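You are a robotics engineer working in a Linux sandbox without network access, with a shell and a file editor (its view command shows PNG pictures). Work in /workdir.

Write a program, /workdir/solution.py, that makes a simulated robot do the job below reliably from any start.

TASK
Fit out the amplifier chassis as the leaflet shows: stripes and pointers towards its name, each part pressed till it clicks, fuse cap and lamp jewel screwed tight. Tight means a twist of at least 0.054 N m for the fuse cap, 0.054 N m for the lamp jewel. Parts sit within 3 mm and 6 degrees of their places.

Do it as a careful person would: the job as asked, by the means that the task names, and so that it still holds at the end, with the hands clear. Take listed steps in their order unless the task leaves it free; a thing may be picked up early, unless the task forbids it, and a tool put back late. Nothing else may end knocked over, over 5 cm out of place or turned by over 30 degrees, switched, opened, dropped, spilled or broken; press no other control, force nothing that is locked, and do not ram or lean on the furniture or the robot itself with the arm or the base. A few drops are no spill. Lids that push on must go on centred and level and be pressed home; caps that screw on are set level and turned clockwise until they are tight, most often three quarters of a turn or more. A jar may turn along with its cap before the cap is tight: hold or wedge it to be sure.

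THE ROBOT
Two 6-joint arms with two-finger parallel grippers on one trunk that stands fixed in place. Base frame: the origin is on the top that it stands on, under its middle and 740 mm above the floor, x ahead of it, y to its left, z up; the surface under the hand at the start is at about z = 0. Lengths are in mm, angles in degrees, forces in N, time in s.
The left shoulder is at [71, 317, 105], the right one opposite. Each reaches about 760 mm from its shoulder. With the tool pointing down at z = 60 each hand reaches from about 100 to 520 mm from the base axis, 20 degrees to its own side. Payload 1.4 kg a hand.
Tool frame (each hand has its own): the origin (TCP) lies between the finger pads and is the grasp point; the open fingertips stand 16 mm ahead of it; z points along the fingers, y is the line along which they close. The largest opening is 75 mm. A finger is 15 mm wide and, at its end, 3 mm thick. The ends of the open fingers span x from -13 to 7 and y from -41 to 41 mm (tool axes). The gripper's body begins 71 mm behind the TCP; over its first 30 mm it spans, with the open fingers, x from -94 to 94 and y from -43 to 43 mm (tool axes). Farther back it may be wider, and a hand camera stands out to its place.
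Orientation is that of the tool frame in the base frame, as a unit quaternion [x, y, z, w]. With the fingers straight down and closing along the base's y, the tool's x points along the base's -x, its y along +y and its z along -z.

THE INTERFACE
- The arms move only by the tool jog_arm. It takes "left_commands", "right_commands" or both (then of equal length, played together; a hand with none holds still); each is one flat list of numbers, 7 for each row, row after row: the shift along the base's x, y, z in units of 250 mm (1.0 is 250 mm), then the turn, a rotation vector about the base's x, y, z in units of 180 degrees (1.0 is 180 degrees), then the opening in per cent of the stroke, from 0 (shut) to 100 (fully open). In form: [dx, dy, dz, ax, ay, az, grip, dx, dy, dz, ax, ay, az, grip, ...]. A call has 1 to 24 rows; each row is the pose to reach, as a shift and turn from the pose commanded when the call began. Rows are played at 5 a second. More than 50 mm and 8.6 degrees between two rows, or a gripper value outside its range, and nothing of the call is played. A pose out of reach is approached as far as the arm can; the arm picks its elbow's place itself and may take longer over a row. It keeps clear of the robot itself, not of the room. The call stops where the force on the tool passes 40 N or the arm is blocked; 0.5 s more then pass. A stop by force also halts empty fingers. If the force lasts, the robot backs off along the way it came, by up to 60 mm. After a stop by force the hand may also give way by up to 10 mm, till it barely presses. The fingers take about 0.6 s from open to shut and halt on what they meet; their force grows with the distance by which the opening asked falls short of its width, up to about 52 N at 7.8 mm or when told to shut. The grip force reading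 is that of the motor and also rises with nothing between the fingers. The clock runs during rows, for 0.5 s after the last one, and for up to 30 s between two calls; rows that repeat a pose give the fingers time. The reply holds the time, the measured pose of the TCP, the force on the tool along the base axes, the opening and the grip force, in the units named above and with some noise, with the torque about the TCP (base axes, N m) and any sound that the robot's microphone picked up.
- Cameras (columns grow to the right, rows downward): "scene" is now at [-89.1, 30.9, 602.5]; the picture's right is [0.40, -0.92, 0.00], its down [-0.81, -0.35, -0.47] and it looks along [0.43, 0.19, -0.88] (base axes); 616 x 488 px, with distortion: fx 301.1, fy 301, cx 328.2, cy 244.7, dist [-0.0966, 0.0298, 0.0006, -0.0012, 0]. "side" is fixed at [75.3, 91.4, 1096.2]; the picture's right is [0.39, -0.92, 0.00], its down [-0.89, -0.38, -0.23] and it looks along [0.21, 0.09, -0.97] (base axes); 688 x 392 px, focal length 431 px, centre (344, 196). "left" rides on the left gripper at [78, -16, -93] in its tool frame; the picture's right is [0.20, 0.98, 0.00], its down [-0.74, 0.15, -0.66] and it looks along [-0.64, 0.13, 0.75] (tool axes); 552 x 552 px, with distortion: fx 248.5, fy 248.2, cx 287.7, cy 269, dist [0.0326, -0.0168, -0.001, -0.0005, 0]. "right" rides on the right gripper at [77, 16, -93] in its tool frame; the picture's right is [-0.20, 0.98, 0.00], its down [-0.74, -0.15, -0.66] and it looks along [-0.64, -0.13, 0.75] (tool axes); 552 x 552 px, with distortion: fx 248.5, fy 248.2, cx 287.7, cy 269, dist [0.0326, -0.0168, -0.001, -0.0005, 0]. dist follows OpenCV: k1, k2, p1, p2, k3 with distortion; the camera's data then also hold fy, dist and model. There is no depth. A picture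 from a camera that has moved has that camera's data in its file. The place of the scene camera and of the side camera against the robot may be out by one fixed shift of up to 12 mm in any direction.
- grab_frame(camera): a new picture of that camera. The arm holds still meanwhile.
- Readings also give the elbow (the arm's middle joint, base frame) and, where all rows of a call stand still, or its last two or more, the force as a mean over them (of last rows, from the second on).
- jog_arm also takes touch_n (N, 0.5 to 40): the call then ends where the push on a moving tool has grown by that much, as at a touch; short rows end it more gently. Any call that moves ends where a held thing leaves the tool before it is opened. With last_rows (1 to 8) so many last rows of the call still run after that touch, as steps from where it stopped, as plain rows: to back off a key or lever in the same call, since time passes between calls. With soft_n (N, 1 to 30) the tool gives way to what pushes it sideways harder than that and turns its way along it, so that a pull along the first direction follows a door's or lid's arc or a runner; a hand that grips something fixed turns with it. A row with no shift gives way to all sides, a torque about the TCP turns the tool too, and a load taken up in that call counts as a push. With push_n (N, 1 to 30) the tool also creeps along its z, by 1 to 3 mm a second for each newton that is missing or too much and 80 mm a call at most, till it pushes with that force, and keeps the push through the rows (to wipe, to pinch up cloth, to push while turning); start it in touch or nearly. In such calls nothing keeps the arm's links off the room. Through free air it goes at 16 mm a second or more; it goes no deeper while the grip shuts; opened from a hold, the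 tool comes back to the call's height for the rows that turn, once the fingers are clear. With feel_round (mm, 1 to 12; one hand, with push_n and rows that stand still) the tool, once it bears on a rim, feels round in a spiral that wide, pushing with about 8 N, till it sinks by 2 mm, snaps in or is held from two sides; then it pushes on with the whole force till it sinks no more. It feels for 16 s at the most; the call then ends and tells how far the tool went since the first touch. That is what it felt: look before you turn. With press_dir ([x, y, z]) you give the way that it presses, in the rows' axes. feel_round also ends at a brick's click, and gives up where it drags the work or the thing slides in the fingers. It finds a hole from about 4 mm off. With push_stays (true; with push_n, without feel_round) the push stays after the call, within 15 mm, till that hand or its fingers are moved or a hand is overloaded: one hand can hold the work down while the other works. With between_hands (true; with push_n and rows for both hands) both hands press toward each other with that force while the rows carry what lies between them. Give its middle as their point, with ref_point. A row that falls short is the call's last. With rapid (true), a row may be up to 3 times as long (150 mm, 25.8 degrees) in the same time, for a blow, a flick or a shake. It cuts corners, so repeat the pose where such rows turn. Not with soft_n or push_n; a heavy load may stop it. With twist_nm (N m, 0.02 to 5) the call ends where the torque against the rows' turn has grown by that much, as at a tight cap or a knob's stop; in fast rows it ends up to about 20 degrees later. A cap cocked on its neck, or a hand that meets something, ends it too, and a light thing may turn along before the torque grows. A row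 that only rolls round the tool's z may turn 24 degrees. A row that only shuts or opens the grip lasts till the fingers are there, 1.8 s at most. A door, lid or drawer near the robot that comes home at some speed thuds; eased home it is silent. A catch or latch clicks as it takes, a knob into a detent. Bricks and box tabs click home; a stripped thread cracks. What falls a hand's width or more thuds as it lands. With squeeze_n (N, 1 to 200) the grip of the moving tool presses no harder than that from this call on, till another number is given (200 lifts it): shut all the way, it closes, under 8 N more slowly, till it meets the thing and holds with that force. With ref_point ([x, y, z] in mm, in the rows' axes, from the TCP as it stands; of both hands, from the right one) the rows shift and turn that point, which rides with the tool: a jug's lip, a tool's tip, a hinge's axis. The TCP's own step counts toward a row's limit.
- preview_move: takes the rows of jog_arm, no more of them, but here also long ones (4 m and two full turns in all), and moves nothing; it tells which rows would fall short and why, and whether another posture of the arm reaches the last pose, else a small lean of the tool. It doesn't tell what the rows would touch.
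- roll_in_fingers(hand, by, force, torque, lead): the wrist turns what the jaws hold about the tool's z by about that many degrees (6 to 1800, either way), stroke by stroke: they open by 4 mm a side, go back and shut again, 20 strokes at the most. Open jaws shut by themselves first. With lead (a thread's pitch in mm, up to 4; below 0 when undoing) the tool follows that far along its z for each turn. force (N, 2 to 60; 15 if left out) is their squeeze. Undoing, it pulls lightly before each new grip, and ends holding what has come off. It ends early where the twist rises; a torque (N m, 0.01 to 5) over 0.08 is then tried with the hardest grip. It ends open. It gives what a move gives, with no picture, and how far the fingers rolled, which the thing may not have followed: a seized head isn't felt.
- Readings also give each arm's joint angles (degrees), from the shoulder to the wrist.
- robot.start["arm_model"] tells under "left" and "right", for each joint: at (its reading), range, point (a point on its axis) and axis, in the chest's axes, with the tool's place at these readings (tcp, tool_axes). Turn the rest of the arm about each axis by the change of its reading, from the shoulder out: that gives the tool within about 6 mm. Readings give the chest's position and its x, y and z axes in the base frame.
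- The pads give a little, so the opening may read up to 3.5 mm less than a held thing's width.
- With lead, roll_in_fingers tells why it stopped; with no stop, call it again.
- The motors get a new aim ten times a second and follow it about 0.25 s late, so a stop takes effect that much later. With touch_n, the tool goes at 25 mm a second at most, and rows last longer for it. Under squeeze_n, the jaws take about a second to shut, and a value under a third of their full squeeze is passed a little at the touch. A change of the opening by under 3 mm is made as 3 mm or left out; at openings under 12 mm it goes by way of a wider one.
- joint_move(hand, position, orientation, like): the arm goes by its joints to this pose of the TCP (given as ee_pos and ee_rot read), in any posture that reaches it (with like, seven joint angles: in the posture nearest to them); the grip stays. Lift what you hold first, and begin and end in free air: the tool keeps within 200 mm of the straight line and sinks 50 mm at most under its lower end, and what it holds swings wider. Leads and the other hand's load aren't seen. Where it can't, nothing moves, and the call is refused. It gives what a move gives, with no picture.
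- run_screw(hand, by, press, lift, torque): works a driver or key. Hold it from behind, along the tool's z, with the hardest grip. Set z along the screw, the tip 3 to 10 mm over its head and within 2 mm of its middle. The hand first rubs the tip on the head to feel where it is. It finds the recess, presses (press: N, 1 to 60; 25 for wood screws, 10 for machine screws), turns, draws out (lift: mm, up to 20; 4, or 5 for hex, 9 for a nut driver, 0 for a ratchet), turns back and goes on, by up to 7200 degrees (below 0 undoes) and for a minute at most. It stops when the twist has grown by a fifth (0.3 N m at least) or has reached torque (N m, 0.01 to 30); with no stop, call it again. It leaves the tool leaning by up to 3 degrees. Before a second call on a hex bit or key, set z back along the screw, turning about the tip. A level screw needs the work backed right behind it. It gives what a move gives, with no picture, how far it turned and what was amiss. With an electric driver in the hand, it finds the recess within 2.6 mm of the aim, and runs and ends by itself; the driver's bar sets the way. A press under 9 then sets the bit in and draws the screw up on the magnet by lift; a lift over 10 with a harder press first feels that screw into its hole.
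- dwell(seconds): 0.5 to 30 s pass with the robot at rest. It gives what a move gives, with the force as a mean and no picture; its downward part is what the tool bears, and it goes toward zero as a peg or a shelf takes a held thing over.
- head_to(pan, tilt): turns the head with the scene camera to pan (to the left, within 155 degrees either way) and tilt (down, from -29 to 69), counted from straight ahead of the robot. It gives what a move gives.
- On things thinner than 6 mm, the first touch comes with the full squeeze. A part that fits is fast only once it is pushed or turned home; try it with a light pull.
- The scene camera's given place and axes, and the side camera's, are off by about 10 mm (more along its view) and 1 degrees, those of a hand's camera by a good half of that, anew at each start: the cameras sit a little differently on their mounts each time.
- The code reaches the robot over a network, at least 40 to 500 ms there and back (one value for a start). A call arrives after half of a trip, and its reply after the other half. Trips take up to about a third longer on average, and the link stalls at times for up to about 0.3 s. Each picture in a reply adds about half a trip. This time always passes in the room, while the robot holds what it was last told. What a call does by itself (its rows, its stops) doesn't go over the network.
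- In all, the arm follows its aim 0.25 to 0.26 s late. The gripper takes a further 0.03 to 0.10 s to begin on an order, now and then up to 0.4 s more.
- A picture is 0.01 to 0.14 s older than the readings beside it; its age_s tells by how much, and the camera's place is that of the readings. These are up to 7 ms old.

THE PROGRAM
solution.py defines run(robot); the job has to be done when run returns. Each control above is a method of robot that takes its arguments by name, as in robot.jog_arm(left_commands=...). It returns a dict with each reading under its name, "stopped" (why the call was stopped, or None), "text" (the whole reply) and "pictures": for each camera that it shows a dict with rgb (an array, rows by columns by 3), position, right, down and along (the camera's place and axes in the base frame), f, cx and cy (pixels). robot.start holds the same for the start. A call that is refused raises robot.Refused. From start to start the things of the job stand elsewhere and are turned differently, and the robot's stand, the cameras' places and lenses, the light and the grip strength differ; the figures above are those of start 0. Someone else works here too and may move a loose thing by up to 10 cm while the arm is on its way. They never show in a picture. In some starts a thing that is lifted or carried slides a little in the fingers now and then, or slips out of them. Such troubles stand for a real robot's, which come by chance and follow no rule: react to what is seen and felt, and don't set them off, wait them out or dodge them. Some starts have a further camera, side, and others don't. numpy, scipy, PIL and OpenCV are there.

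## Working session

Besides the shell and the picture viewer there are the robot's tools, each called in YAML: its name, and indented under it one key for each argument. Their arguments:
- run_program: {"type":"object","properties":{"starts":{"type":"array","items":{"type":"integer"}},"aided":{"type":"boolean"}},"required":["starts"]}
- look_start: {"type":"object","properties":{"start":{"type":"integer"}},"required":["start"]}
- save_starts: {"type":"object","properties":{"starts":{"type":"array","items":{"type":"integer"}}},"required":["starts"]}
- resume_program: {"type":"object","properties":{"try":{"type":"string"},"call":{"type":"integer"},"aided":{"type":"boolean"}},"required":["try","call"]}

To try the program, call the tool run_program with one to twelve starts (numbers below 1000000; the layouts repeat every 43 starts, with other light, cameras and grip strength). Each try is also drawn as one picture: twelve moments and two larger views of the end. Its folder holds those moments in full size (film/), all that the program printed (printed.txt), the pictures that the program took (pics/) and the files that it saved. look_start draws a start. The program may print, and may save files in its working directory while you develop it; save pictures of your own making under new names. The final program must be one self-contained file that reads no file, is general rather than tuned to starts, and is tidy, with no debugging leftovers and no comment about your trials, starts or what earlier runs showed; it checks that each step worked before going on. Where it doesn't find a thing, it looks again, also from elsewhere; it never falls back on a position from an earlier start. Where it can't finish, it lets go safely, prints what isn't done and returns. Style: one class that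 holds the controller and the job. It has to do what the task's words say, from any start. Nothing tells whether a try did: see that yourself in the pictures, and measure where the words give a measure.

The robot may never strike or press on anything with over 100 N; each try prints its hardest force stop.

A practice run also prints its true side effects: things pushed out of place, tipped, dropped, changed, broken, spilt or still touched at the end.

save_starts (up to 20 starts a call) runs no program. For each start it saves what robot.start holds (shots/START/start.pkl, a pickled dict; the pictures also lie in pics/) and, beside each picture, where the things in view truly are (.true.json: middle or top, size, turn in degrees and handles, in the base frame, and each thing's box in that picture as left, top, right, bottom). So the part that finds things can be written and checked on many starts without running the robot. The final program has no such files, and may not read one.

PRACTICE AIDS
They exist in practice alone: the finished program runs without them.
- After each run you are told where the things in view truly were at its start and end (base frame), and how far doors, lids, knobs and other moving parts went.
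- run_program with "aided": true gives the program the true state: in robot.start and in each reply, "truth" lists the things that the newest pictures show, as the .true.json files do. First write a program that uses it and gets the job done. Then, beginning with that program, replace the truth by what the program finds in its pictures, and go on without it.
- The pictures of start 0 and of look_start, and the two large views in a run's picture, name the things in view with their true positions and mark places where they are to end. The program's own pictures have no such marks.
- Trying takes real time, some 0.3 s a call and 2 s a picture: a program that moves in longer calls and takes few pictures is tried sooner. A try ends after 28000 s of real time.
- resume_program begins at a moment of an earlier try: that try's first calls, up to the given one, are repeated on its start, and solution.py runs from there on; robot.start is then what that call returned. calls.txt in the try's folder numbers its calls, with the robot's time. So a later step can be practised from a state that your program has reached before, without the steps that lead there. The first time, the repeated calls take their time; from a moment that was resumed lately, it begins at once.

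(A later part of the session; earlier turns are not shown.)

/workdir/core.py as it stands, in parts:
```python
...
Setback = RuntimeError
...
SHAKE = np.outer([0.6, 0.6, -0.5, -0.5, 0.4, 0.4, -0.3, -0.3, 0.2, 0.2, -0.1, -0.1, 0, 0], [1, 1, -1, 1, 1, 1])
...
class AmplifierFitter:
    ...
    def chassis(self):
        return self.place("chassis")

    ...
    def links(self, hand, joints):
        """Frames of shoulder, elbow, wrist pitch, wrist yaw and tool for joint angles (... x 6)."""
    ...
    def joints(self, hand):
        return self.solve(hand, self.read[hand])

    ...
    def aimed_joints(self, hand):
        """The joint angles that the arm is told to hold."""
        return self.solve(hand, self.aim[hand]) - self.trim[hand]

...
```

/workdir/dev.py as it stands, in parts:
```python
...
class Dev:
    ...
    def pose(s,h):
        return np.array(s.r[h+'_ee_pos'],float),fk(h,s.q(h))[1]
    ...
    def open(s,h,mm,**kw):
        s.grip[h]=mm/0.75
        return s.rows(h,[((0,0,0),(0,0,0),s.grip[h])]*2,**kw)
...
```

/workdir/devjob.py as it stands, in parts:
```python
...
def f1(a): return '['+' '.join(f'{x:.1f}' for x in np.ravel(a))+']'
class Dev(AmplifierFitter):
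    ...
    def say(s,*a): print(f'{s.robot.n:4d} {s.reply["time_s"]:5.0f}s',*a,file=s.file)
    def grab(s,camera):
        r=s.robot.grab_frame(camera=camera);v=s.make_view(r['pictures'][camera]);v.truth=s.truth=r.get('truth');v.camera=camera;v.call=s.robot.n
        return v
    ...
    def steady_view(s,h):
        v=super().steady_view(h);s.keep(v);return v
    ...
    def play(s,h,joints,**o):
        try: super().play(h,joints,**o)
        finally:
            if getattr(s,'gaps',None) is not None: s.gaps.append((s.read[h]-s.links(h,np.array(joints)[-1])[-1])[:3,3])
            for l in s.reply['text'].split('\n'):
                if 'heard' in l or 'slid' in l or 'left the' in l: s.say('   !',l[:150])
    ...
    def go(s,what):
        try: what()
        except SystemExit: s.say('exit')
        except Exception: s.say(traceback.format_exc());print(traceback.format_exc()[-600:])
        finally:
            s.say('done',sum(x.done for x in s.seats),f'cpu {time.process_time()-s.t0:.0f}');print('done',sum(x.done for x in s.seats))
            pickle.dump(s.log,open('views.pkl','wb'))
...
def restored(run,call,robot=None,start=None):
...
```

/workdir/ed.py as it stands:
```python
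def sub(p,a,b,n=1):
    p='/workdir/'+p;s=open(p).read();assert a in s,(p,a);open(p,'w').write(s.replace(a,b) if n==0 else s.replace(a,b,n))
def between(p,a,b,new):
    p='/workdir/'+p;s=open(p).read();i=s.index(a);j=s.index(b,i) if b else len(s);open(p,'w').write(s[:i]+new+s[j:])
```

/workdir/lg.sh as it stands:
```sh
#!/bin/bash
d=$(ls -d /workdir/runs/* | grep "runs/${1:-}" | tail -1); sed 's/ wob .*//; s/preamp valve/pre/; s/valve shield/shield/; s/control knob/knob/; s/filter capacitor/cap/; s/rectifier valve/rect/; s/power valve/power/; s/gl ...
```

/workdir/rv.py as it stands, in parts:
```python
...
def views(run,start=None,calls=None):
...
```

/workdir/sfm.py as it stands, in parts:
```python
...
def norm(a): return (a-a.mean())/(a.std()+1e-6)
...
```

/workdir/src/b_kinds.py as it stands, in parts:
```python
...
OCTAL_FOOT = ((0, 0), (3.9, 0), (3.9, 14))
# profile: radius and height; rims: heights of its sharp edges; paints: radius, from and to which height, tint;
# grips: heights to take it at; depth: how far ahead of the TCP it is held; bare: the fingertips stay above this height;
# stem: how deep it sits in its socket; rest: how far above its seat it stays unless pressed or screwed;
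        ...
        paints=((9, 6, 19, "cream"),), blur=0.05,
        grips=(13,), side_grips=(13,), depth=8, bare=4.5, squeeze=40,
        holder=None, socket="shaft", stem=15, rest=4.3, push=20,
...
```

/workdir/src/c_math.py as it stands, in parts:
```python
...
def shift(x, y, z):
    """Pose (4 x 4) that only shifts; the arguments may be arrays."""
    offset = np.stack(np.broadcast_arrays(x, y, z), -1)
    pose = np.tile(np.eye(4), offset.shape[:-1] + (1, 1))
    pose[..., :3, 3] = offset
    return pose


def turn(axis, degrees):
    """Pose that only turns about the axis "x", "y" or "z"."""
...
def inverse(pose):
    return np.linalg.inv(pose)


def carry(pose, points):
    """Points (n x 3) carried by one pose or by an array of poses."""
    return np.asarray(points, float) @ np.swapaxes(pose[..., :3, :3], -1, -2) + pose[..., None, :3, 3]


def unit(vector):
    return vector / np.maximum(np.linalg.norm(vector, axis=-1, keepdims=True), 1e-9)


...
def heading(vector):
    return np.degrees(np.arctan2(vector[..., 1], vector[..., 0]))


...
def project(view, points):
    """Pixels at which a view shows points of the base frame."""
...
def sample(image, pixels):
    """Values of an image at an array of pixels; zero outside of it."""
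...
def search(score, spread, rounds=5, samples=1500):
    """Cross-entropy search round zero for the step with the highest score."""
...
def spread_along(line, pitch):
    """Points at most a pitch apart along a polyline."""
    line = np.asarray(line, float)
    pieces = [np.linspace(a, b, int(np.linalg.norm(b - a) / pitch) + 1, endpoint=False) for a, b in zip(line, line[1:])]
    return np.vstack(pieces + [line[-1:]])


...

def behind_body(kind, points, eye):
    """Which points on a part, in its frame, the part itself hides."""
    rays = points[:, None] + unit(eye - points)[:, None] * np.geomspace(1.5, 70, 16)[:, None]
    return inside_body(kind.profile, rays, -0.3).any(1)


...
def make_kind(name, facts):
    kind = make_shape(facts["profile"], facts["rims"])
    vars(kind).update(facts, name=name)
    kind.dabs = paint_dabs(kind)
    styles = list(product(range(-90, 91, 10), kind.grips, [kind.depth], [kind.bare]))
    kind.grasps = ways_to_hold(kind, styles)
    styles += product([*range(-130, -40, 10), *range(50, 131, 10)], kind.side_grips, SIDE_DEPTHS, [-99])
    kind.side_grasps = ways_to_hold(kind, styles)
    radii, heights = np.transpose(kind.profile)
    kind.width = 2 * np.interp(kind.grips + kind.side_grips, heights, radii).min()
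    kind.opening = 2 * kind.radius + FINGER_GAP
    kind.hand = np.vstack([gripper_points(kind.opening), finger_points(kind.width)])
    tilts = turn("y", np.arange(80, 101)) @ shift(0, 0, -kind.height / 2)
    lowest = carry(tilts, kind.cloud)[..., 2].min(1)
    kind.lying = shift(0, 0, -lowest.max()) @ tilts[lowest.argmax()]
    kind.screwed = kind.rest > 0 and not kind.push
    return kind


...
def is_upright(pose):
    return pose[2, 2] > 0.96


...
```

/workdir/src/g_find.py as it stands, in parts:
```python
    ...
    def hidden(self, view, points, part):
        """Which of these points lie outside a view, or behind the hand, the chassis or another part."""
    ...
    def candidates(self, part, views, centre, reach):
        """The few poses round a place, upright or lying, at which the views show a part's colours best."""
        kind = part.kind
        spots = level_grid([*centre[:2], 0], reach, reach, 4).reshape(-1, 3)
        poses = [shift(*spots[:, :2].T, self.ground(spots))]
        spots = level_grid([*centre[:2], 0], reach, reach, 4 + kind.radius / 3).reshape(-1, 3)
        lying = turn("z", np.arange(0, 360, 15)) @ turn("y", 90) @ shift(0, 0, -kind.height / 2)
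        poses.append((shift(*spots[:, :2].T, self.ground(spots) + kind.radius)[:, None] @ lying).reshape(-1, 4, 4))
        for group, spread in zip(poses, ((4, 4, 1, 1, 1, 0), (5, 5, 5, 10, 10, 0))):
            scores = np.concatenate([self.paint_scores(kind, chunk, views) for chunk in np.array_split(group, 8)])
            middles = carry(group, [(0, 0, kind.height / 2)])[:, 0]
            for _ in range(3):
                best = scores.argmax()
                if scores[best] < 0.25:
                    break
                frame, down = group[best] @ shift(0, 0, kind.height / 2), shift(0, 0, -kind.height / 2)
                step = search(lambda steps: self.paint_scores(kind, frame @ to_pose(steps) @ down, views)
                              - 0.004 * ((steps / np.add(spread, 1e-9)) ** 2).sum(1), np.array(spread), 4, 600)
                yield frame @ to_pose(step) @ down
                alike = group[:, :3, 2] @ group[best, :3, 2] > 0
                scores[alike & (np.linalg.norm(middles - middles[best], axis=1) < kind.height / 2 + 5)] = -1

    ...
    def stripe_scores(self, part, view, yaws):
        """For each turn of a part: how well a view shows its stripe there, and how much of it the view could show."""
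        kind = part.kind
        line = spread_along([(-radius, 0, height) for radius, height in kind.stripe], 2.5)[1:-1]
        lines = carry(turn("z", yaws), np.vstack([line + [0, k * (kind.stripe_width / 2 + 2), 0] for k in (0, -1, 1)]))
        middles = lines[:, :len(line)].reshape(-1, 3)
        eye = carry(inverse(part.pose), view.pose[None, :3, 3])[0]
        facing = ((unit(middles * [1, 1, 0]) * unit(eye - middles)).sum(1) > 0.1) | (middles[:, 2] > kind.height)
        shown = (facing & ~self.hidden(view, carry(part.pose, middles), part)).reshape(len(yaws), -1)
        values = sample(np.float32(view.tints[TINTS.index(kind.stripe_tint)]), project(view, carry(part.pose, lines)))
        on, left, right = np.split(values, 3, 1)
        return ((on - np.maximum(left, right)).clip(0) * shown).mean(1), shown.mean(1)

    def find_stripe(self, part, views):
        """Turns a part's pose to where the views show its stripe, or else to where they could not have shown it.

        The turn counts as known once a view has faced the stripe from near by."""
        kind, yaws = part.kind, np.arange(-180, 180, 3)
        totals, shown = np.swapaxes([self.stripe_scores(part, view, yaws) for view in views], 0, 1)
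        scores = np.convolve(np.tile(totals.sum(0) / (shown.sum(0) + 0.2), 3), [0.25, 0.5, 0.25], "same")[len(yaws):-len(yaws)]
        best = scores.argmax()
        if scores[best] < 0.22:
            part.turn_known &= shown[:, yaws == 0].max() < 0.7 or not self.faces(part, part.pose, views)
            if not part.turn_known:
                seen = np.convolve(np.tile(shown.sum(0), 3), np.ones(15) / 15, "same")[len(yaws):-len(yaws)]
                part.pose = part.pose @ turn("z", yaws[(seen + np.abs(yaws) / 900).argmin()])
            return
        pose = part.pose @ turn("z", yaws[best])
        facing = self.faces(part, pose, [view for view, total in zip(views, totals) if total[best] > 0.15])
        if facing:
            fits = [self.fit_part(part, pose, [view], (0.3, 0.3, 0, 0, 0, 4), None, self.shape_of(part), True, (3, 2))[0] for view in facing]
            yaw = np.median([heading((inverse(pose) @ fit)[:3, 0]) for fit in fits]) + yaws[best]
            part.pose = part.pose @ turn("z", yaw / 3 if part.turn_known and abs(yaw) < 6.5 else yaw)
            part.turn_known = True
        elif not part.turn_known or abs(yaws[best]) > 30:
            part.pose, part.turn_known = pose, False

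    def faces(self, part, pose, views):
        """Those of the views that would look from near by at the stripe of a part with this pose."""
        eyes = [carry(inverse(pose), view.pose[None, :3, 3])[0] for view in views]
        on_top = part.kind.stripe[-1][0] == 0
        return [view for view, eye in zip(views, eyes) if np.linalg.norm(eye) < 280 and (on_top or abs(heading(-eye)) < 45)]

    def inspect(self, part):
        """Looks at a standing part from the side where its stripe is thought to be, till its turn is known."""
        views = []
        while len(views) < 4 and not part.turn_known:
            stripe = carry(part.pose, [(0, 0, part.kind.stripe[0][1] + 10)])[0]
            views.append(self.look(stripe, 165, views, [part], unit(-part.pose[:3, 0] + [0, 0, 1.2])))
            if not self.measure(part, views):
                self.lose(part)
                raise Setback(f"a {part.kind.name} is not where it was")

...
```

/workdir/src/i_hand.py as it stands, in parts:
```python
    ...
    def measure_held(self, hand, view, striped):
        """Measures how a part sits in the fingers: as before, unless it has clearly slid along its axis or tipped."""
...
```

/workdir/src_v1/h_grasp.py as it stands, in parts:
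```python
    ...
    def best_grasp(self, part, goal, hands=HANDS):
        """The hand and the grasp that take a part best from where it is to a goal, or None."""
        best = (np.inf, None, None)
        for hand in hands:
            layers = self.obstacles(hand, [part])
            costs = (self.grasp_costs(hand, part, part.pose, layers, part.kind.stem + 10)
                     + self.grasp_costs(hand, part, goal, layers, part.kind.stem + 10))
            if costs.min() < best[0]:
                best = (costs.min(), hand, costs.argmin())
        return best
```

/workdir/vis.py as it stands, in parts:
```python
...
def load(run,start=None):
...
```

```bash
cd /workdir; cp -r src src_v4; grep -n "stripe" src/*.py devjob.py | grep -v '"""' | cut -c1-170
```

```text
src/b_kinds.py:2:# ---------------------------------------------------------------- the parts (origin: foot; the stripe faces -x)
src/b_kinds.py:14:        rims=(14, 21, 76.2), stripe=((16.5, 14.6), (16.5, 70)), stripe_width=4.4, stripe_tint="yellow",
src/b_kinds.py:21:        rims=(14, 36.8), stripe=((16.1, 14.3), (16.1, 34.7)), stripe_width=4.4, stripe_tint="yellow",
src/b_kinds.py:29:        rims=(14, 36.8), stripe=((16.4, 14.4), (16.4, 34.8)), stripe_width=4.4, stripe_tint="yellow",
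src/b_kinds.py:36:        rims=(), stripe=((10.8, 9.7), (10.8, 42.9)), stripe_width=4.4, stripe_tint="yellow",
src/b_kinds.py:43:        rims=(13, 14.6, 52.4, 54, 65.6), stripe=None,
src/b_kinds.py:50:        rims=(33,), stripe=None,
src/b_kinds.py:57:        rims=(17.7,), stripe=None,
src/b_kinds.py:64:        rims=(21.7,), stripe=None,
src/b_kinds.py:71:        rims=(4, 19.9), stripe=((10.6, 6), (10.6, 20.8), (0, 20.8)), stripe_width=2, stripe_tint="smoky",
src/b_kinds.py:92:# What a move costs more that ends in a stopover, or in which the hand's camera does not see the part's stripe.
src/c_math.py:320:def stripe_outline(kind, pitch=1.5):
src/c_math.py:322:    line = spread_along([(-radius, 0, height) for radius, height in kind.stripe], pitch)
src/c_math.py:324:    ends = [end + share * kind.stripe_width * across for end in line[[0, -1]] for share in (-0.25, 0, 0.25)]
src/c_math.py:325:    points = np.vstack([middles - across * kind.stripe_width / 2, middles + across * kind.stripe_width / 2, ends])
src/g_find.py:22:    def part_outline(self, view, part, pose, shape, striped=False):
src/g_find.py:26:        if striped:
src/g_find.py:27:            points, tangents = (np.vstack(pair) for pair in zip((points, tangents), stripe_outline(part.kind)))
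src/g_find.py:40:    def fit_part(self, part, pose, views, spread, frame=None, shape=None, striped=False, reaches=(10, 4, 2)):
src/g_find.py:50:                points, tangents = self.part_outline(view, part, moved @ within, shape or part.kind, striped)
src/g_find.py:146:    def stripe_scores(self, part, view, yaws):
src/g_find.py:149:        line = spread_along([(-radius, 0, height) for radius, height in kind.stripe], 2.5)[1:-1]
src/g_find.py:150:        lines = carry(turn("z", yaws), np.vstack([line + [0, k * (kind.stripe_width / 2 + 2), 0] for k in (0, -1, 1)]))
src/g_find.py:155:        values = sample(np.float32(view.tints[TINTS.index(kind.stripe_tint)]), project(view, carry(part.pose, lines)))
src/g_find.py:159:    def find_stripe(self, part, views):
src/g_find.py:164:        totals, shown = np.swapaxes([self.stripe_scores(part, view, yaws) for view in views], 0, 1)
src/g_find.py:186:        on_top = part.kind.stripe[-1][0] == 0
src/g_find.py:193:            stripe = carry(part.pose, [(0, 0, part.kind.stripe[0][1] + 10)])[0]
src/g_find.py:194:            views.append(self.look(stripe, 165, views, [part], unit(-part.pose[:3, 0] + [0, 0, 1.2])))
src/g_find.py:213:        if part.kind.stripe and is_upright(pose):
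src/g_find.py:214:            self.find_stripe(part, views)
src/h_move.py:87:        onward = np.where((AZIMUTHS == 0) | (kind.stripe is None or not seat.final), 0.0, np.inf)
src/h_move.py:105:                if option.spot.final and kind.stripe and not part.turn_known:
src/h_move.py:108:                if kind.stripe and not part.turn_known:
src/i_hand.py:35:        if not move.spot.final or kind.stripe is None:
src/i_hand.py:48:    def measure_held(self, hand, view, striped):
src/i_hand.py:59:            stripe = self.stripe_scores(part, view, np.arange(-12, 13, 3))[0].max() if kind.stripe and part.turn_known else 0
src/i_hand.py:60:            return support + 0.1 * self.paint_scores(kind, part.pose[None], [view])[0] + 0.4 * stripe - penalty, part.pose
src/i_hand.py:75:        if striped:
src/i_hand.py:76:            self.find_stripe(part, [view])
src/i_hand.py:78:                raise Setback(f"the stripe of a {kind.name} does not show")
src/i_hand.py:88:        self.measure_held(hand, view, spot.final and part.kind.stripe is not None)
src/j_job.py:83:                if part.kind.stripe and not part.inspected:
devjob.py:68:    def measure_held(s,hand,view,striped):
devjob.py:70:        try: super().measure_held(hand,view,striped)
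```

```bash
cd /workdir; W=200 ./lg.sh '035_start15$' | awk '$1>=425 && $1<=560'
```

```text
 425 1007s lower [0.3 0.1 1] F [-0.1 0.2 0.9]
 425 1007s gap [0.3 0.1 1] F [-0.1 0.2 0.9]
 426 1010s gap [0.1 0.5 0.6] F [-0.7 0.4 4.2]
 427 1012s gap [-0.2 0.6 -0.1] F [-0.6 -0.4 11.7]
 428 1014s gap [-0.6 0.5 -0.6] F [-0.8 1 17.7]
 429 1016s ! heard: snap
 429 1016s gap [-1.7 0.5 -2.8] F [-1.5 1.5 24.1]
 429 1016s gap [-1.7 0.5 -2.8] F [-1.5 1.5 24.1]
 430 1018s press True [-0.9 0.4 -0.4]
 432 1022s === seat 9 shield cpu 63
 432 1022s plan shield [76.3 -310.9 -45.3] right cost 11.3 tilt 10 az 20 h 38 yaw 60 final 0.2s
 432 1022s plan shield [76.1 -390.6 -45.3] right cost 10.1 tilt 10 az 0 h 38 yaw 80 final 0.2s
 432 1022s PICK right shield at [76.1 -390.6 -45.3] yaw -0.1 tilt 0.2 | err [-0.9 -0.7 -0.3] T -5 tilt 0 foot -45
 437 1036s m True 0.66 0.39 shield at [76.8 -390.6 -45] yaw -0.1 | err [-0.2 -0.6 0] T -5 tilt 0 foot -45 marks 0
 440 1042s m True 0.46 0.34 shield at [76.2 -390.3 -45] yaw 0 | err [-0.8 -0.2 0] T -5 tilt 0 foot -45 marks 0
 443 1048s m True 0.47 0.32 shield at [76.6 -390.1 -45] yaw 0 | err [-0.4 -0.1 0] T -5 tilt 0 foot -45 marks 0
 446 1054s opening 26.3
 446 1054s PUT [-70 70 -1.5] yaw 80
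 451 1071s settle [4.2 7.3 2.8] [2.6 5.3 -0.5] [0.2 0.8 -2.7] [4.5 7.7 1.8] q [62.1 37.2 42.7 83.8 84.8 -13.4]
 451 1071s SETBACK the right hand is caught on something
 451 1071s === seat 9 shield cpu 64
 451 1071s PUT [-170 -160 -50] yaw 10
 454 1079s held shield at [-170.2 -160 -26.6] yaw 11.1 tilt 0.2 | err [-0.1 0.1 -0.6] T 7 tilt 0 foot -27 sup 0.34 0.30 apart 0.5 marks 0
 457 1086s held shield at [-169.5 -159.8 -45.5] yaw 10.9 tilt 0.2 | err [0.6 -0.8 0.5] T 7 tilt 0 foot -46 sup 0.34 0.29 apart 0.5 marks 0
 459 1090s lower [0 1.6 0.2] F [0.8 0.4 3.4]
 464 1097s m True 0.28 0.43 shield at [-169.8 -157.2 -49.9] yaw 10.9 | err [0.2 0.8 0.1] T 7 tilt 0 foot -50 marks 0
 464 1097s plan shield [77 -310.6 -45.3] right cost 11.6 tilt 10 az 10 h 38 yaw 70 final 0.2s
 464 1097s plan shield [-169.8 -157.2 -49.9] right cost 10.4 tilt 10 az 90 h 38 yaw 350 final 0.2s
 464 1097s PICK right shield at [-169.8 -157.2 -49.9] yaw 10.9 | err [0.2 0.8 0.1] T 7 tilt 0 foot -50
 468 1108s m True 0.49 0.37 shield at [-169.2 -157.8 -50.1] yaw 10.9 | err [0.8 0.2 -0.1] T 7 tilt 0 foot -50 marks 6
 471 1114s m True 0.30 0.33 shield at [-170 -158.1 -50] yaw 10.9 | err [0 -0.1 0] T 7 tilt 0 foot -50 marks 4
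 474 1120s m True 0.32 0.32 shield at [-169.8 -157.9 -50] yaw 10.9 | err [0.2 0.1 0] T 7 tilt 0 foot -50 marks 4
 477 1125s opening 26.3
 477 1125s PUT [-70 70 -1.5] yaw 350
 481 1137s settle [5.9 9.8 -1.2] [1.4 4 0.5] [0.2 2.7 -1.4] q [62.3 36.7 44.2 84.1 84.7 -13.3]
 481 1137s SETBACK the right arm fell short: out of reach, approached as far as the arm can: row 1 (row 1: joint 4 at its end (1 is at the shoulder); short by 3 mm
 481 1137s === seat 9 shield cpu 68
 481 1137s PUT [-150 -170 -50] yaw 240
 485 1150s held shield at [-150.5 -169.6 -26.5] yaw -119.6 tilt 0.2 | err [-0.5 0.5 -0.5] T -123 tilt 0 foot -26 sup 0.32 0.28 apart 1.8 marks 2
 488 1157s held shield at [-148.6 -170.5 -45.1] yaw -119.1 tilt 0.7 | err [0 -0.5 -0.1] T -123 tilt 1 foot -45 sup 0.34 0.28 apart 1.9 marks 0
 490 1161s lower [0.7 0.9 0.1] F [0.1 -0.6 2.2]
 495 1168s m True 0.37 0.38 shield at [-148.8 -168.4 -49.9] yaw -119.1 | err [0.1 -0.4 0.1] T -123 tilt 0 foot -50 marks 0
 495 1168s plan shield [76.8 -310.7 -45.3] right cost 11.6 tilt 10 az 30 h 38 yaw 50 final 0.2s
 495 1168s plan shield [-148.8 -168.4 -49.9] right cost 13.3 tilt 10 az -90 h 38 yaw 170 final 0.2s
 495 1168s PICK right shield at [76.8 -310.7 -45.3] yaw 0 | err [-0.2 -0.7 -0.3] T -1 tilt 0 foot -45
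 500 1182s m True 0.55 0.37 shield at [76.5 -309.8 -44.9] yaw 0 | err [-0.5 0.2 0.1] T -1 tilt 0 foot -45 marks 0
 504 1192s m True 0.42 0.36 shield at [76.5 -310.6 -45.1] yaw 0 | err [-0.6 -0.6 -0.1] T -1 tilt 0 foot -45 marks 0
 507 1198s m True 0.44 0.33 shield at [76.2 -310.4 -45] yaw 0 | err [-0.9 -0.4 0] T -1 tilt 0 foot -45 marks 0
 510 1203s opening 26.3
 510 1203s PUT [-70 70 -1.5] yaw 50
 515 1220s settle [0.3 -1.3 -2.6] [2.5 1.8 0.5] [1.2 2.9 -1.4] [0.6 1.4 -2.4] q [62.3 36.1 45.4 83.6 85 -13.3]
 515 1220s SETBACK the right hand is caught on something
 515 1220s === seat 9 shield cpu 71
 515 1220s PUT [-190 -150 -50] yaw 120
 519 1235s settle [1.5 -0.1 1.3] [-0.5 -1.1 -0.2] [0.6 -0.5 -0.6] q [67.4 -23.9 135.4 62.5 77.9 -79.3]
 520 1235s held shield at [-190.2 -150.5 -26.7] yaw 120.8 tilt 0.2 | err [-0.1 0.6 -0.7] T 120 tilt 0 foot -26 sup 0.31 0.26 apart 0.6 marks 0
 524 1245s held shield at [-190.6 -150.8 -45.8] yaw 120.8 tilt 0.3 | err [0.4 -0.7 0.2] T 120 tilt 0 foot -46 sup 0.29 0.24 apart 1 marks 0
 526 1249s lower [0.7 1.1 -0.3] F [0.7 -0.7 2.2]
 531 1255s m True 0.32 0.34 shield at [-189.4 -149.4 -50] yaw 120.9 | err [0.6 -0.4 0] T 120 tilt 0 foot -50 marks 2
 531 1255s plan shield [-189.4 -149.4 -50] right cost 14.9 tilt 10 az 40 h 38 yaw 40 final 0.8s
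 531 1255s plan shield [-148.7 -168.3 -49.9] right cost 11.7 tilt 10 az -240 h 38 yaw 270 final 0.2s
 531 1255s PICK right shield at [-148.7 -168.3 -49.9] yaw -119.1 | err [0.2 -0.3 0.1] T -122 tilt 0 foot -50
 532 1258s SETBACK no free way for the right arm
 532 1258s === seat 9 shield cpu 74
 533 1261s plan shield [-189.4 -149.4 -50] right cost 13.4 tilt 10 az 10 h 38 yaw 80 final 0.2s
 533 1261s plan shield [-148.7 -168.3 -49.9] right cost 14.1 tilt 10 az -90 h 38 yaw 120 final 0.8s
 533 1261s PICK right shield at [-189.4 -149.4 -50] yaw 120.9 | err [0.6 -0.4 0] T 120 tilt 0 foot -50
 538 1276s settle [0 -0.6 -1.5] [1.5 -0.5 -0.6] [1 0.3 -1] q [63.4 -24.8 128.2 68.3 78.5 -62.9]
 539 1276s m True 0.36 0.29 shield at [-189.7 -149.2 -50] yaw 120.9 | err [0.3 -0.3 0] T 120 tilt 0 foot -50 marks 8
 542 1283s m True 0.36 0.33 shield at [-190 -149.4 -50] yaw 120.9 | err [0 -0.5 0] T 120 tilt 0 foot -50 marks 5
 545 1289s m True 0.37 0.31 shield at [-189.8 -149.6 -50] yaw 120.9 | err [0.2 -0.6 0] T 120 tilt 0 foot -50 marks 5
 548 1294s opening 26.6
 548 1294s PUT [-70 70 -1.5] yaw 80
 553 1310s settle [-5.2 1.8 -1] [5.5 9.4 2.3] [0.3 2.3 -3.7] [-3.4 4.2 -3] q [63.3 36.2 45.2 83.8 83.7 -22]
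 553 1310s SETBACK the right hand is caught on something
 553 1310s === seat 9 shield cpu 77
 553 1310s PUT [-190 -150 -50] yaw 130
 556 1318s held shield at [-191 -150 -24.7] yaw 130.9 | err [1.1 0 -0.7] T 131 tilt 0 foot -24 sup 0.34 0.28 apart 1.1 marks 6
 560 1328s held shield at [-191.2 -148.9 -45.8] yaw 130.8 tilt 0.2 | err [-0.1 0.1 -0.8] T 131 tilt 0 foot -45 sup 0.34 0.29 apart 1.2 marks 0
```

```bash
cd /workdir; python3 - <<'F'
from rv import *
A=restored(35,432,None,15)
print(A.limits, A.base, A.calibration['right'], A.chassis.round(2), A.trim)
F
grep -n "settle" runs/035_start15/log.txt | cut -c1-170 | tail -32; ls runs/035_start15/film; sed -n 446,452p runs/035_start15/calls.txt
```

```text
{'left': array([[-148.,  -88.,    2.,  -88.,    2., -118.],
       [ 173.,  118.,  175.,   88.,  178.,  118.]]), 'right': array([[-148.,  -88.,    2.,  -88.,    2., -118.],
       [ 173.,  118.,  175.,   88.,  178.,  118.]])} {'left': array([ 59.9, 300. , 105. ]), 'right': array([  59.9, -300. ,  105. ])} [-0.6  0.2  1.7  2.7  1.  -3.9  5.  10.5 -7.1  0.1  0.2 -0.6  0.8  0.9  5.5  4.2  4.6  0.6  8.7 -0.1 -1.2] [[  1.    0.    0.  329.9]
 [ -0.    1.    0.   -7. ]
 [  0.    0.    1.   50. ]
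 [  0.    0.    0.    1. ]] {'left': array([-0. ,  0.2, -0.6,  0.4,  0. , -0. ]), 'right': array([0., 0., 0., 0., 0., 0.])}
110: 186   439s   settle [1.0 -0.4 -0.4] [0.1 0.9 0.9] [0.3 -0.5 -1.9] q [-43.2 26.1 84.6 53.8 90.1 -6.5]
112: 191   452s   settle [-1.2 -0.7 -0.8] [-0.3 1.1 1.5] [-0.8 -0.4 0.6] q [-43.1 28.9 89.6 44.7 90.0 -7.1]
127: 224   528s   settle [-1.3 0.2 -3.7] [-2.0 0.3 -0.9] [1.0 0.2 -0.8] q [-27.2 -1.4 113.7 34.7 50.9 -47.1]
186: 328   769s   settle [-0.5 1.1 -1.0] [1.0 -0.0 -0.4] [0.2 -0.3 -0.7] q [46.9 8.8 95.3 66.5 94.7 24.7]
200: 346   813s   settle [-1.3 0.3 -1.3] [1.0 -0.5 0.1] [-0.3 0.3 0.1] q [-8.6 -26.0 130.4 60.2 78.0 -40.7]
226: 389   918s   settle [1.0 -0.0 -1.6] [-0.8 1.3 0.4] [0.4 -0.0 0.3] q [60.5 2.1 116.1 51.5 96.6 63.8]
236: 407   963s   settle [1.2 0.6 -2.7] [-1.2 -0.7 1.3] [-0.2 0.5 -1.7] q [66.4 24.5 90.2 60.6 99.1 65.0]
261: 451  1071s   settle [4.2 7.3 2.8] [2.6 5.3 -0.5] [0.2 0.8 -2.7] [4.5 7.7 1.8] q [62.1 37.2 42.7 83.8 84.8 -13.4]
277: 481  1137s   settle [5.9 9.8 -1.2] [1.4 4.0 0.5] [0.2 2.7 -1.4] q [62.3 36.7 44.2 84.1 84.7 -13.3]
293: 515  1220s   settle [0.3 -1.3 -2.6] [2.5 1.8 0.5] [1.2 2.9 -1.4] [0.6 1.4 -2.4] q [62.3 36.1 45.4 83.6 85.0 -13.3]
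297: 519  1235s   settle [1.5 -0.1 1.3] [-0.5 -1.1 -0.2] [0.6 -0.5 -0.6] q [67.4 -23.9 135.4 62.5 77.9 -79.3]
310: 538  1276s   settle [-0.0 -0.6 -1.5] [1.5 -0.5 -0.6] [1.0 0.3 -1.0] q [63.4 -24.8 128.2 68.3 78.5 -62.9]
316: 553  1310s   settle [-5.2 1.8 -1.0] [5.5 9.4 2.3] [0.3 2.3 -3.7] [-3.4 4.2 -3.0] q [63.3 36.2 45.2 83.8 83.7 -22.0]
331: 585  1389s   settle [3.5 2.4 4.0] [2.9 5.7 -3.1] [1.7 3.1 0.4] [1.9 1.6 1.2] q [62.1 35.5 45.3 83.9 82.7 -23.1]
351: 618  1470s   settle [-1.0 4.5 -2.6] [4.6 9.8 5.9] [-0.9 -1.7 -5.4] [0.4 2.4 0.0] q [62.8 35.8 45.3 83.6 83.7 -22.8]
369: 646  1538s   settle [0.7 1.4 0.3] [0.7 -0.7 -0.3] [-1.2 0.2 -0.3] q [12.6 -19.6 137.6 54.3 79.2 -63.6]
373: 655  1561s   settle [0.0 3.5 -2.7] [3.5 5.5 -1.3] [1.5 2.9 3.2] [1.5 6.4 0.6] q [61.1 36.6 44.0 84.0 93.7 35.0]
377: 659  1577s   settle [0.7 1.1 -1.1] [0.7 0.6 0.5] [-0.5 -0.2 0.1] q [18.0 -6.3 122.3 49.9 89.8 11.4]
379: 664  1591s   settle [-0.6 -0.9 -1.1] [-0.7 1.5 -0.1] [0.7 -0.5 0.6] q [17.7 -4.9 125.7 45.1 89.4 11.1]
387: 683  1638s   settle [0.4 1.0 0.1] [0.4 -1.6 1.5] [-1.2 0.4 -0.5] q [69.4 34.8 74.1 66.7 99.1 68.2]
411: 727  1749s   settle [0.4 -1.4 0.2] [-0.2 -1.2 -2.4] [0.8 0.8 0.3] q [58.5 24.5 58.1 82.5 84.2 -17.0]
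431: 760  1834s   settle [-1.6 -0.5 -0.9] [1.1 0.5 -0.7] [1.1 -0.4 1.4] q [32.3 17.6 85.7 72.0 88.3 66.0]
443: 789  1905s   settle [-0.5 -0.6 -1.1] [1.3 0.7 0.7] [0.0 0.4 0.3] q [32.0 12.2 97.3 66.8 88.3 106.1]
453: 830  1997s   settle [-1.2 -0.5 -0.6] [-1.2 0.4 0.3] [0.8 -0.4 -0.7] q [32.4 18.5 91.5 65.9 88.2 66.5]
483: 955  2274s   settle [0.3 1.0 -1.2] [2.2 0.6 -0.4] [-0.9 -0.6 0.6] q [4.4 4.8 114.8 56.6 88.8 -55.4]
490: 972  2312s   settle [-0.8 0.1 -1.1] [0.9 -0.4 -0.2] [-0.1 -0.6 -0.1] q [25.8 2.6 123.4 50.0 88.4 -41.2]
507: 992  2357s   settle [1.2 0.2 0.4] [-1.3 0.5 -0.3] [0.8 -0.5 0.2] q [-19.1 15.3 109.6 50.9 89.0 -3.0]
512:1004  2385s   settle [0.3 -1.0 14.7] [-0.5 -1.4 13.6] [-2.8 0.1 8.5] [-0.6 -1.4 14.0] q [-22.8 -3.3 125.7 52.8 89.6 -19.7]
517:1014  2413s   settle [1.0 -0.5 13.9] [0.8 -1.1 11.4] [-0.7 -2.4 8.7] [2.2 -3.0 14.1] q [-14.7 -11.8 133.2 53.4 89.9 -90.5]
535:1034  2461s   settle [1.1 0.3 -1.9] [-0.2 1.3 -0.6] [-0.4 0.0 0.4] q [15.3 11.1 107.6 57.3 88.5 -6.7]
541:1050  2499s   settle [1.6 -0.2 -0.6] [-0.8 -0.5 0.9] [-0.8 -0.2 -0.9] q [18.4 -9.6 134.9 51.3 88.4 -48.3]
557:1067  2538s   settle [0.0 0.9 -1.0] [0.2 0.9 -0.3] [-0.9 -0.6 -0.9] q [16.4 -1.1 128.4 49.1 88.7 -69.5]
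00_0s.png
01_50s.png
02_139s.png
03_227s.png
04_363s.png
05_691s.png
06_853s.png
07_1175s.png
08_1451s.png
09_1786s.png
10_2440s.png
11_2573s.png
446 1053.6 s jog_arm
447 1059.2 s jog_arm
448 1062.8 s jog_arm
449 1066.3 s jog_arm
450 1069.9 s jog_arm
451 1071.4 s jog_arm
452 1075.8 s jog_arm
```

```bash
cd /workdir; python3 - <<'F'
from rv import *
import os
Q=[];T=[]
for d in sorted(glob.glob('runs/0[23]*_start*')):
    if os.path.exists(d+'/views.pkl'):
        try: W=pickle.load(open(d+'/views.pkl','rb'))
        except Exception as e: continue
        if isinstance(W,list):
            for w in W:
                if 'joints' in w: Q.append(w['joints']);T.append(d[5:]+' '+str(w['call']))
Q=np.array(Q);print(len(Q))
for j in range(6):
    print(j,np.sort(Q[:,j])[:6],np.sort(Q[:,j])[-14:])
for k in np.argsort(-Q[:,3])[:16]: print(T[k],Q[k])
F
grep -h "at its end" runs/0[23]*/log.txt | cut -c1-220 | sed 's/SETBACK the//; s/out of reach, approached as far as the arm can//'| tail -12; grep -h "caught" runs/03*/log.txt | wc -l;  grep -B1 "caught" runs/035_start42/log.txt | cut -c1-200
```

```text
3868
0 [-97.9 -97.5 -97.2 -96.2 -93.9 -93.9] [74.2 74.6 74.9 75.  75.1 75.2 75.2 75.6 77.9 77.9 78.6 78.6 79.1 79.5]
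1 [-38.5 -37.  -36.7 -35.7 -34.9 -34.7] [58.7 59.8 59.9 60.1 60.5 60.6 61.8 62.8 64.7 65.  65.5 65.9 66.8 68.4]
2 [29.7 32.2 33.2 33.4 33.8 34. ] [145.3 146.2 146.2 146.3 147.6 147.7 147.9 148.8 151.9 153.  155.3 155.5 157.8 159.9]
3 [-60.8 -57.1 -54.5 -31.4 -25.9 -25.8] [85.3 85.4 85.4 85.4 85.5 85.5 85.5 85.5 85.7 85.9 85.9 86.  86.5 86.7]
4 [ 7.   9.9 10.1 10.2 11.2 15.8] [142.1 143.3 143.5 143.7 145.4 145.8 145.9 148.7 151.  152.2 152.8 157.1 157.2 158.7]
5 [-117.8 -116.4 -115.1 -114.8 -114.6 -114.4] [111.7 111.7 111.7 111.9 112.8 113.  113.  113.  113.9 114.  114.4 114.4 114.6 114.6]
035_start28 908 [ 39.5  32.6  65.   86.7  87.  -19.5]
030_start14 177 [ -44.2   25.7   74.3   86.5   70.9 -104.4]
030_start16 627 [-31.9  55.8  36.6  86.  101.8 -44.9]
035_start20 492 [53.3 27.4 59.1 85.9 89.6 24. ]
035_start28 529 [ 30.1 -17.4 113.2  85.9 106.8 -99.7]
030_start11 182 [   6.9   32.1   56.6   85.7   81.6 -102.2]
030_start20 381 [ 36.4   6.8  77.9  85.5 101.7  94.5]
030_start20 548 [32.3 15.3 74.  85.5 96.1 92.6]
035_start42 729 [ 47.6  38.3  54.6  85.5  90.2 -10.1]
035_start18 920 [ 65.5  42.   52.2  85.5  88.6 -62.5]
034_start16 517 [ 27.9 -17.  106.2  85.4  82.8 -39.4]
035_start42 682 [41.1 32.4 60.5 85.4 90.1 63.3]
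030_start8 367 [ -6.6  34.   52.8  85.4  66.3 -94.5]
030_start15 400 [ 49.1  -3.6  95.9  85.3 107.7  59.8]
030_start20 823 [ 68.3  11.9  82.4  85.3  97.6 104.3]
030_start20 781 [ 21.7   6.7  86.2  85.3  78.3 -85. ]
 481  1137s  right arm fell short: : row 1 (row 1: joint 4 at its end (1 is at the shoulder); short by 3.0 mm
 833  1970s  left arm fell short: : row 11 (row 11: joint 6 at its end (1 is at the shoulder); short by 3.0 mm
 930  2104s  right arm fell short: : row 3 (row 3: joint 6 at its end (1 is at the shoulder); short by 1.0 mm
21
 239   633s   settle [0.5 1.1 6.8] [0.6 1.0 6.3] [0.3 1.3 5.9] [0.4 1.1 6.8] q [-18.9 32.0 84.1 62.4 92.5 -36.3]
 239   633s SETBACK the left hand is caught on something
```

```bash
cd /workdir; python3 - <<'F'
from ed import *
import re
p='/workdir/src/b_kinds.py';s=open(p).read()
s=re.sub(r'stripe=\(\(([\d.]+), ([\d.]+)\), \(\1, ([\d.]+)\)\), stripe_width=4.4, stripe_tint="yellow"',r'stripe=(\1, \2, \3)',s)
s=s.replace('rims=(4, 19.9), stripe=((10.6, 6), (10.6, 20.8), (0, 20.8)), stripe_width=2, stripe_tint="smoky",','rims=(4, 19.9), stripe=None, pointer=True,')
s=s.replace('grips=(13,), side_grips=(13,), depth=8, bare=4.5, squeeze=40','grips=(15.5,), side_grips=(13,), depth=7.5, bare=6.5, squeeze=40')
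s=s.replace('the stripe faces -x)','stripe and pointer face -x)')
s=s.replace('''# profile: radius and height; rims: heights of its sharp edges; paints: radius, from and to which height, tint;
''','''STRIPE_WIDTH = 4.4
# profile: radius and height; rims: heights of its sharp edges; stripe: radius, from and to which height;
# pointer: it has a dark line on its top; paints: radius, from and to which height, tint;
''')
open(p,'w').write(s)
between('src/c_math.py','def stripe_outline(','def behind_body','''def stripe_line(kind, pitch):
    radius, low, high = kind.stripe
    return spread_along([(-radius, 0, low), (-radius, 0, high)], pitch)


def stripe_outline(kind):
    """Points and tangents of the edges of a part's stripe."""
    line, across = stripe_line(kind, 1.5), np.array([0, 1.0, 0])
    sides = [point + share * STRIPE_WIDTH * across for point in (line[1:] + line[:-1]) / 2 for share in (-0.5, 0.5)]
    ends = [end + share * STRIPE_WIDTH * across for end in line[[0, -1]] for share in (-0.25, 0, 0.25)]
    return np.array(sides + ends), np.array([(0, 0, 1.0)] * len(sides) + [across] * len(ends))


''')
sub('src/c_math.py','''    vars(kind).update(facts, name=name)
''','''    vars(kind).update({"pointer": False, **facts}, name=name)
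    kind.pointed = kind.pointer or kind.stripe is not None
''')
sub('src/g_find.py','''        kind = part.kind
        line = spread_along([(-radius, 0, height) for radius, height in kind.stripe], 2.5)[1:-1]
        lines = carry(turn("z", yaws), np.vstack([line + [0, k * (kind.stripe_width / 2 + 2), 0] for k in (0, -1, 1)]))
''','''        line = stripe_line(part.kind, 2.5)[1:-1]
        lines = carry(turn("z", yaws), np.vstack([line + [0, k * (STRIPE_WIDTH / 2 + 2), 0] for k in (0, -1, 1)]))
''')
sub('src/g_find.py','''        facing = ((unit(middles * [1, 1, 0]) * unit(eye - middles)).sum(1) > 0.1) | (middles[:, 2] > kind.height)
''','''        facing = (unit(middles * [1, 1, 0]) * unit(eye - middles)).sum(1) > 0.1
''')
sub('src/g_find.py','TINTS.index(kind.stripe_tint)','TINTS.index("yellow")')
sub('src/g_find.py','''        kind, yaws = part.kind, np.arange(-180, 180, 3)
''','''        yaws = np.arange(-180, 180, 3)
''')
between('src/g_find.py','    def faces(','    def inspect','''    def find_pointer(self, part, views):
        """Turns a part's pose to where the nearest clear view shows the dark line on its top."""
        dabs = np.array([(-radius, aside, part.kind.height + 0.4) for aside in (0, -0.5, 0.5, -1.8, 1.8) for radius in range(1, 10)])
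        steps = np.array(list(product(range(-4, 5), range(-4, 5), range(-180, 180, 8))))
        top = carry(part.pose, dabs[:1])
        distance = lambda view: np.linalg.norm(view.pose[:3, 3] - top)

        def score(view, steps):
            x, y, yaw = steps.T
            poses = part.pose @ shift(x, y, 0) @ turn("z", yaw)
            shades = np.log(sample(view.grey, project(view, carry(poses, dabs))) + 15).reshape(len(steps), 5, -1)
            return (shades[:, 3:].min(1) - shades[:, :3].mean(1)).clip(-0.1).mean(1) - 0.004 * (x * x + y * y)

        for view in sorted(views, key=distance):
            if distance(view) < 280 and not self.hidden(view, top, part).any():
                best = steps[score(view, steps).argmax()]
                best = best + search(lambda changes: score(view, best + changes), np.array([0.5, 0.5, 5]), 5, 400)
                part.turn_known = score(view, best[None])[0] > 0.4
                if part.turn_known:
                    part.pose = part.pose @ turn("z", best[2])
                    return

    def find_turn(self, part, views):
        (self.find_pointer if part.kind.pointer else self.find_stripe)(part, views)

''')
sub('src/g_find.py','''or not self.faces(part, part.pose, views)''','''or not facing_stripe(part.pose, views)''')
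sub('src/g_find.py','''self.faces(part, pose, [view''','''facing_stripe(pose, [view''')
sub('src/c_math.py','''def behind_body(''','''def facing_stripe(pose, views):
    """Those of the views that would look from near by at the stripe of a part with this pose."""
    eyes = [carry(inverse(pose), view.pose[None, :3, 3])[0] for view in views]
    return [view for view, eye in zip(views, eyes) if np.linalg.norm(eye) < 280 and abs(heading(-eye)) < 45]


def behind_body(''')
sub('src/g_find.py','part.kind.stripe[0][1] + 10','part.kind.stem + 10')
sub('src/g_find.py','''        if part.kind.stripe and is_upright(pose):
            self.find_stripe(part, views)''','''        if part.kind.pointed and is_upright(pose):
            self.find_turn(part, views)''')
sub('src/h_move.py','(kind.stripe is None or not seat.final)','(not (kind.pointed and seat.final))')
sub('src/h_move.py','kind.stripe and not','kind.pointed and not',0)
sub('src/i_hand.py','if not move.spot.final or kind.stripe is None:','if not (move.spot.final and kind.pointed):')
sub('src/i_hand.py','spot.final and part.kind.stripe is not None','spot.final and part.kind.pointed')
sub('src/i_hand.py','''def measure_held(self, hand, view, striped):''','''def measure_held(self, hand, view, turn_counts):''')
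sub('src/i_hand.py','''        if striped:
            self.find_stripe(part, [view])
            if not part.turn_known:
                raise Setback(f"the stripe of a {kind.name} does not show")''','''        if turn_counts:
            self.find_turn(part, [view])
            if not part.turn_known:
                raise Setback(f"it does not show how a {kind.name} is turned")''')
sub('src/j_job.py','part.kind.stripe and not','part.kind.pointed and not')
F
python3 build.py; grep -n "stripe=" src/b_kinds.py
cat > solution.py <<'F'
import sys; sys.path.insert(0,'/workdir')
from devjob import *
class D(Dev):
    def settle(s,hand,*a):
        if s.held[hand] is None: return super().settle(hand,*a)
        q=s.aimed_joints(hand);s.say('aim',f1(q))
        def show(t): s.say(t,'dq',f1(s.joints(hand)-q),'reply',f1(np.delete(s.reply[hand+'_joint angles'],2)-q),'gap',f1((s.read[hand]-s.links(hand,q)[-1])[:3,3]),'F',f1(s.reply[hand+'_contact_force']),'M',f1(np.array(s.reply[hand+'_moment'])*100))
        show('arrive')
        for k in range(3):
            s.play(hand,q+SHAKE);show('shake')
            s.play(hand,[q]*5);show('hold')
        print(s.reply['text'])
        for d in (-1,-2,-4,0):
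            s.play(hand,q+SHAKE+[0,0,0,d,0,0]);show(f'q4 {d}')
        s.steady_view(hand);s.grab('scene')
        raise SystemExit
def run(robot):
    A=restored(35,432,robot,15);A.count=0;A.__class__=D
    A.go(A.fit_out)
F
```

```text
16:        rims=(14, 21, 76.2), stripe=(16.5, 14.6, 70),
23:        rims=(14, 36.8), stripe=(16.1, 14.3, 34.7),
31:        rims=(14, 36.8), stripe=(16.4, 14.4, 34.8),
38:        rims=(), stripe=(10.8, 9.7, 42.9),
45:        rims=(13, 14.6, 52.4, 54, 65.6), stripe=None,
52:        rims=(33,), stripe=None,
59:        rims=(17.7,), stripe=None,
66:        rims=(21.7,), stripe=None,
73:        rims=(4, 19.9), stripe=None, pointer=True,
```

resume_program:
  try: "035_start15"
  call: 432
  aided: true

```text
start 15: the program ran to its end; ended at 1089 s after 25 calls; force stops 0; side effects: va shield3 is still touched; picture: runs/036_start15/film.png
truly, at the start (base frame, mm): filter capacitor middle [340.0, 390.0, 44.0], turned -87.0 degrees; filter capacitor middle [340.0, 230.0, 44.0], turned -80.0 degrees; rectifier valve middle [339.0, 569.0, 19.0], turned 130.0 degrees; power valve middle [417.0, 310.0, 51.0], turned -97.0 degrees; power valve middle [417.0, 230.0, 51.0], turned -95.0 degrees; preamp valve middle [263.0, 390.0, 38.0], turned -81.0 degrees; preamp valve middle [263.0, 310.0, 38.0], turned -102.0 degrees; preamp valve middle [263.0, 230.0, 38.0], turned -82.0 degrees; valve shield middle [417.0, -230.0, 37.0], turned -83.0 degrees; valve shield middle [417.0, -310.0, 37.0], turned -91.0 degrees; valve shield middle [417.0, -390.0, 37.0], turned -95.0 degrees; control knob middle [340.0, -230.0, 15.0], turned -95.0 degrees; control knob middle [340.0, -310.0, 15.0], turned -96.0 degrees; control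 knob middle [340.0, -390.0, 15.0], turned -91.0 degrees; fuse cap middle [263.0, -310.0, 18.0], turned -90.0 degrees; lamp jewel middle [263.0, -390.0, 15.0], turned -90.0 degrees
truly, at the end (base frame, mm): filter capacitor middle [412.0, 31.0, 87.0], turned -90.0 degrees; filter capacitor middle [411.0, -31.0, 87.0], turned -90.0 degrees; rectifier valve middle [340.0, 108.0, 99.0], turned -94.0 degrees; power valve middle [340.0, -28.0, 94.0], turned -90.0 degrees; power valve middle [340.0, 40.0, 94.0], turned -90.0 degrees; preamp valve middle [270.0, 18.0, 81.0], turned -90.0 degrees; preamp valve middle [270.0, 122.0, 81.0], turned -88.0 degrees; preamp valve middle [270.0, 70.0, 81.0], turned -89.0 degrees; valve shield middle [270.0, 122.0, 80.0], turned -114.0 degrees; valve shield middle [417.0, -310.0, 37.0], turned -91.0 degrees; valve shield middle [273.0, 75.0, 160.0], turned -14.0 degrees; control knob middle [340.0, -230.0, 15.0], turned -95.0 degrees; control knob middle [340.0, -310.0, 15.0], turned -96.0 degrees; control knob middle [340.0, -390.0, 15.0], turned -91.0 degrees; fuse cap middle [263.0, -310.0, 18.0], turned -90.0 degrees; lamp jewel middle [263.0, -390.0, 15.0], turned -90.0 degrees
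time_s: 1073.4
left_ee_pos: [149.8, 549.4, 228.5]
left_ee_rot: [-0.553, 0.792, 0.148, 0.211]
left_contact_force: [0.8, 0.8, 0.2]
left_mean force: [0.31, 0.07, 0.35]
left_moment: [0.01, 0.05, 0.0]
left_opening: 37.4
left_gripper_force: 0.0
left_joint angles: [-70.2, -15.0, 0.0, 95.7, 69.4, 89.9, -0.4]
left_elbow: [43.9, 253.9, 360.1]
right_ee_pos: [259.0, 87.2, 172.6]
right_ee_rot: [-0.611, 0.778, 0.097, 0.107]
right_contact_force: [-0.1, 1.2, 0.2]
right_mean force: [0.83, 1.14, -0.11]
right_moment: [0.11, -0.06, 0.02]
right_opening: 26.3
right_gripper_force: 55.8
right_joint angles: [62.2, 37.0, 0.0, 43.4, 83.7, 84.9, -13.4]
right_elbow: [143.9, -142.0, 316.0]
right joints allow a turn about the tool's z of: [130.0, -100.0]
chest position: [-0.1, -0.0, 105.0]
chest axes: [[1.0, 0.0, 0.0], [0.0, 1.0, 0.0], [0.0, 0.0, 1.0]]
head pan, tilt: [8.0, 54.3]
done 9
```

```bash
cd /workdir; tail -15 runs/036_start15/log.txt
```

```text
 444  1052s PUT [-70.0 70.0 -1.5] yaw 80
 445  1058s aim [62.2 36.7 43.6 85.2 84.9 -13.2]
 445  1058s arrive dq [-0.2 -0.8 -0.0 -1.4 -0.1 0.2] reply [-0.2 -0.8 0.1 -1.5 -0.1 0.3] gap [3.3 4.0 6.2] F [-0.6 -0.3 -0.1] M [8.0 -4.0 -5.0]
 446  1061s shake dq [0.1 0.1 -0.3 -1.4 0.3 0.0] reply [0.0 -0.0 -0.0 -1.6 0.3 -0.0] gap [3.6 6.0 1.0] F [-1.3 -0.4 -0.6] M [10.0 -9.0 0.0]
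 447  1063s hold dq [0.0 0.2 -0.4 -1.4 0.3 -0.0] reply [0.0 -0.0 -0.0 -1.6 0.3 -0.0] gap [3.7 6.0 1.1] F [-1.1 -0.2 -1.5] M [9.0 -6.0 -4.0]
 448  1066s shake dq [0.1 -0.3 -0.1 -1.8 0.2 0.3] reply [0.0 -0.1 -0.4 -1.6 0.2 0.3] gap [3.3 6.5 3.0] F [-1.8 -1.6 -2.4] M [11.0 -8.0 1.0]
 449  1068s hold dq [0.1 -0.3 -0.1 -1.8 0.2 0.3] reply [0.0 -0.1 -0.4 -1.6 0.2 0.3] gap [3.3 6.5 3.0] F [-1.5 -2.2 -2.2] M [10.0 -9.0 -5.0]
 450  1072s shake dq [0.0 0.3 -0.2 -1.5 -0.0 -0.2] reply [0.0 0.3 -0.2 -1.5 -0.0 -0.2] gap [3.5 6.6 -0.8] F [0.9 1.1 -0.4] M [11.0 -6.0 0.0]
 451  1073s hold dq [0.0 0.3 -0.2 -1.5 -0.0 -0.2] reply [0.0 0.3 -0.2 -1.5 -0.0 -0.2] gap [3.5 6.6 -0.8] F [-0.1 1.2 0.2] M [11.0 -6.0 2.0]
 452  1077s q4 -1 dq [-0.0 0.1 -0.4 -1.9 -0.0 -0.2] reply [0.0 0.3 -0.7 -1.7 -0.0 -0.1] gap [4.3 8.0 1.5] F [-0.9 -1.1 -1.2] M [6.0 -3.0 0.0]
 453  1080s q4 -2 dq [0.1 0.2 -0.2 -2.0 0.2 0.2] reply [0.1 0.3 -0.4 -1.8 0.2 0.2] gap [3.7 8.2 0.0] F [1.5 1.2 0.8] M [1.0 -1.0 -3.0]
 454  1084s q4 -4 dq [-0.1 -0.0 -0.3 -3.8 -0.0 0.0] reply [-0.1 0.1 -0.5 -3.7 -0.0 0.1] gap [8.6 14.6 3.1] F [1.8 5.2 2.8] M [-4.0 1.0 -7.0]
 455  1087s q4 0 dq [-0.1 0.2 -0.3 -1.7 -0.2 -0.2] reply [-0.1 0.3 -0.4 -1.6 -0.2 -0.1] gap [4.0 7.0 0.2] F [-0.1 0.2 -1.0] M [10.0 -6.0 1.0]
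 457  1087s exit
 457  1087s done 9 cpu 2
```

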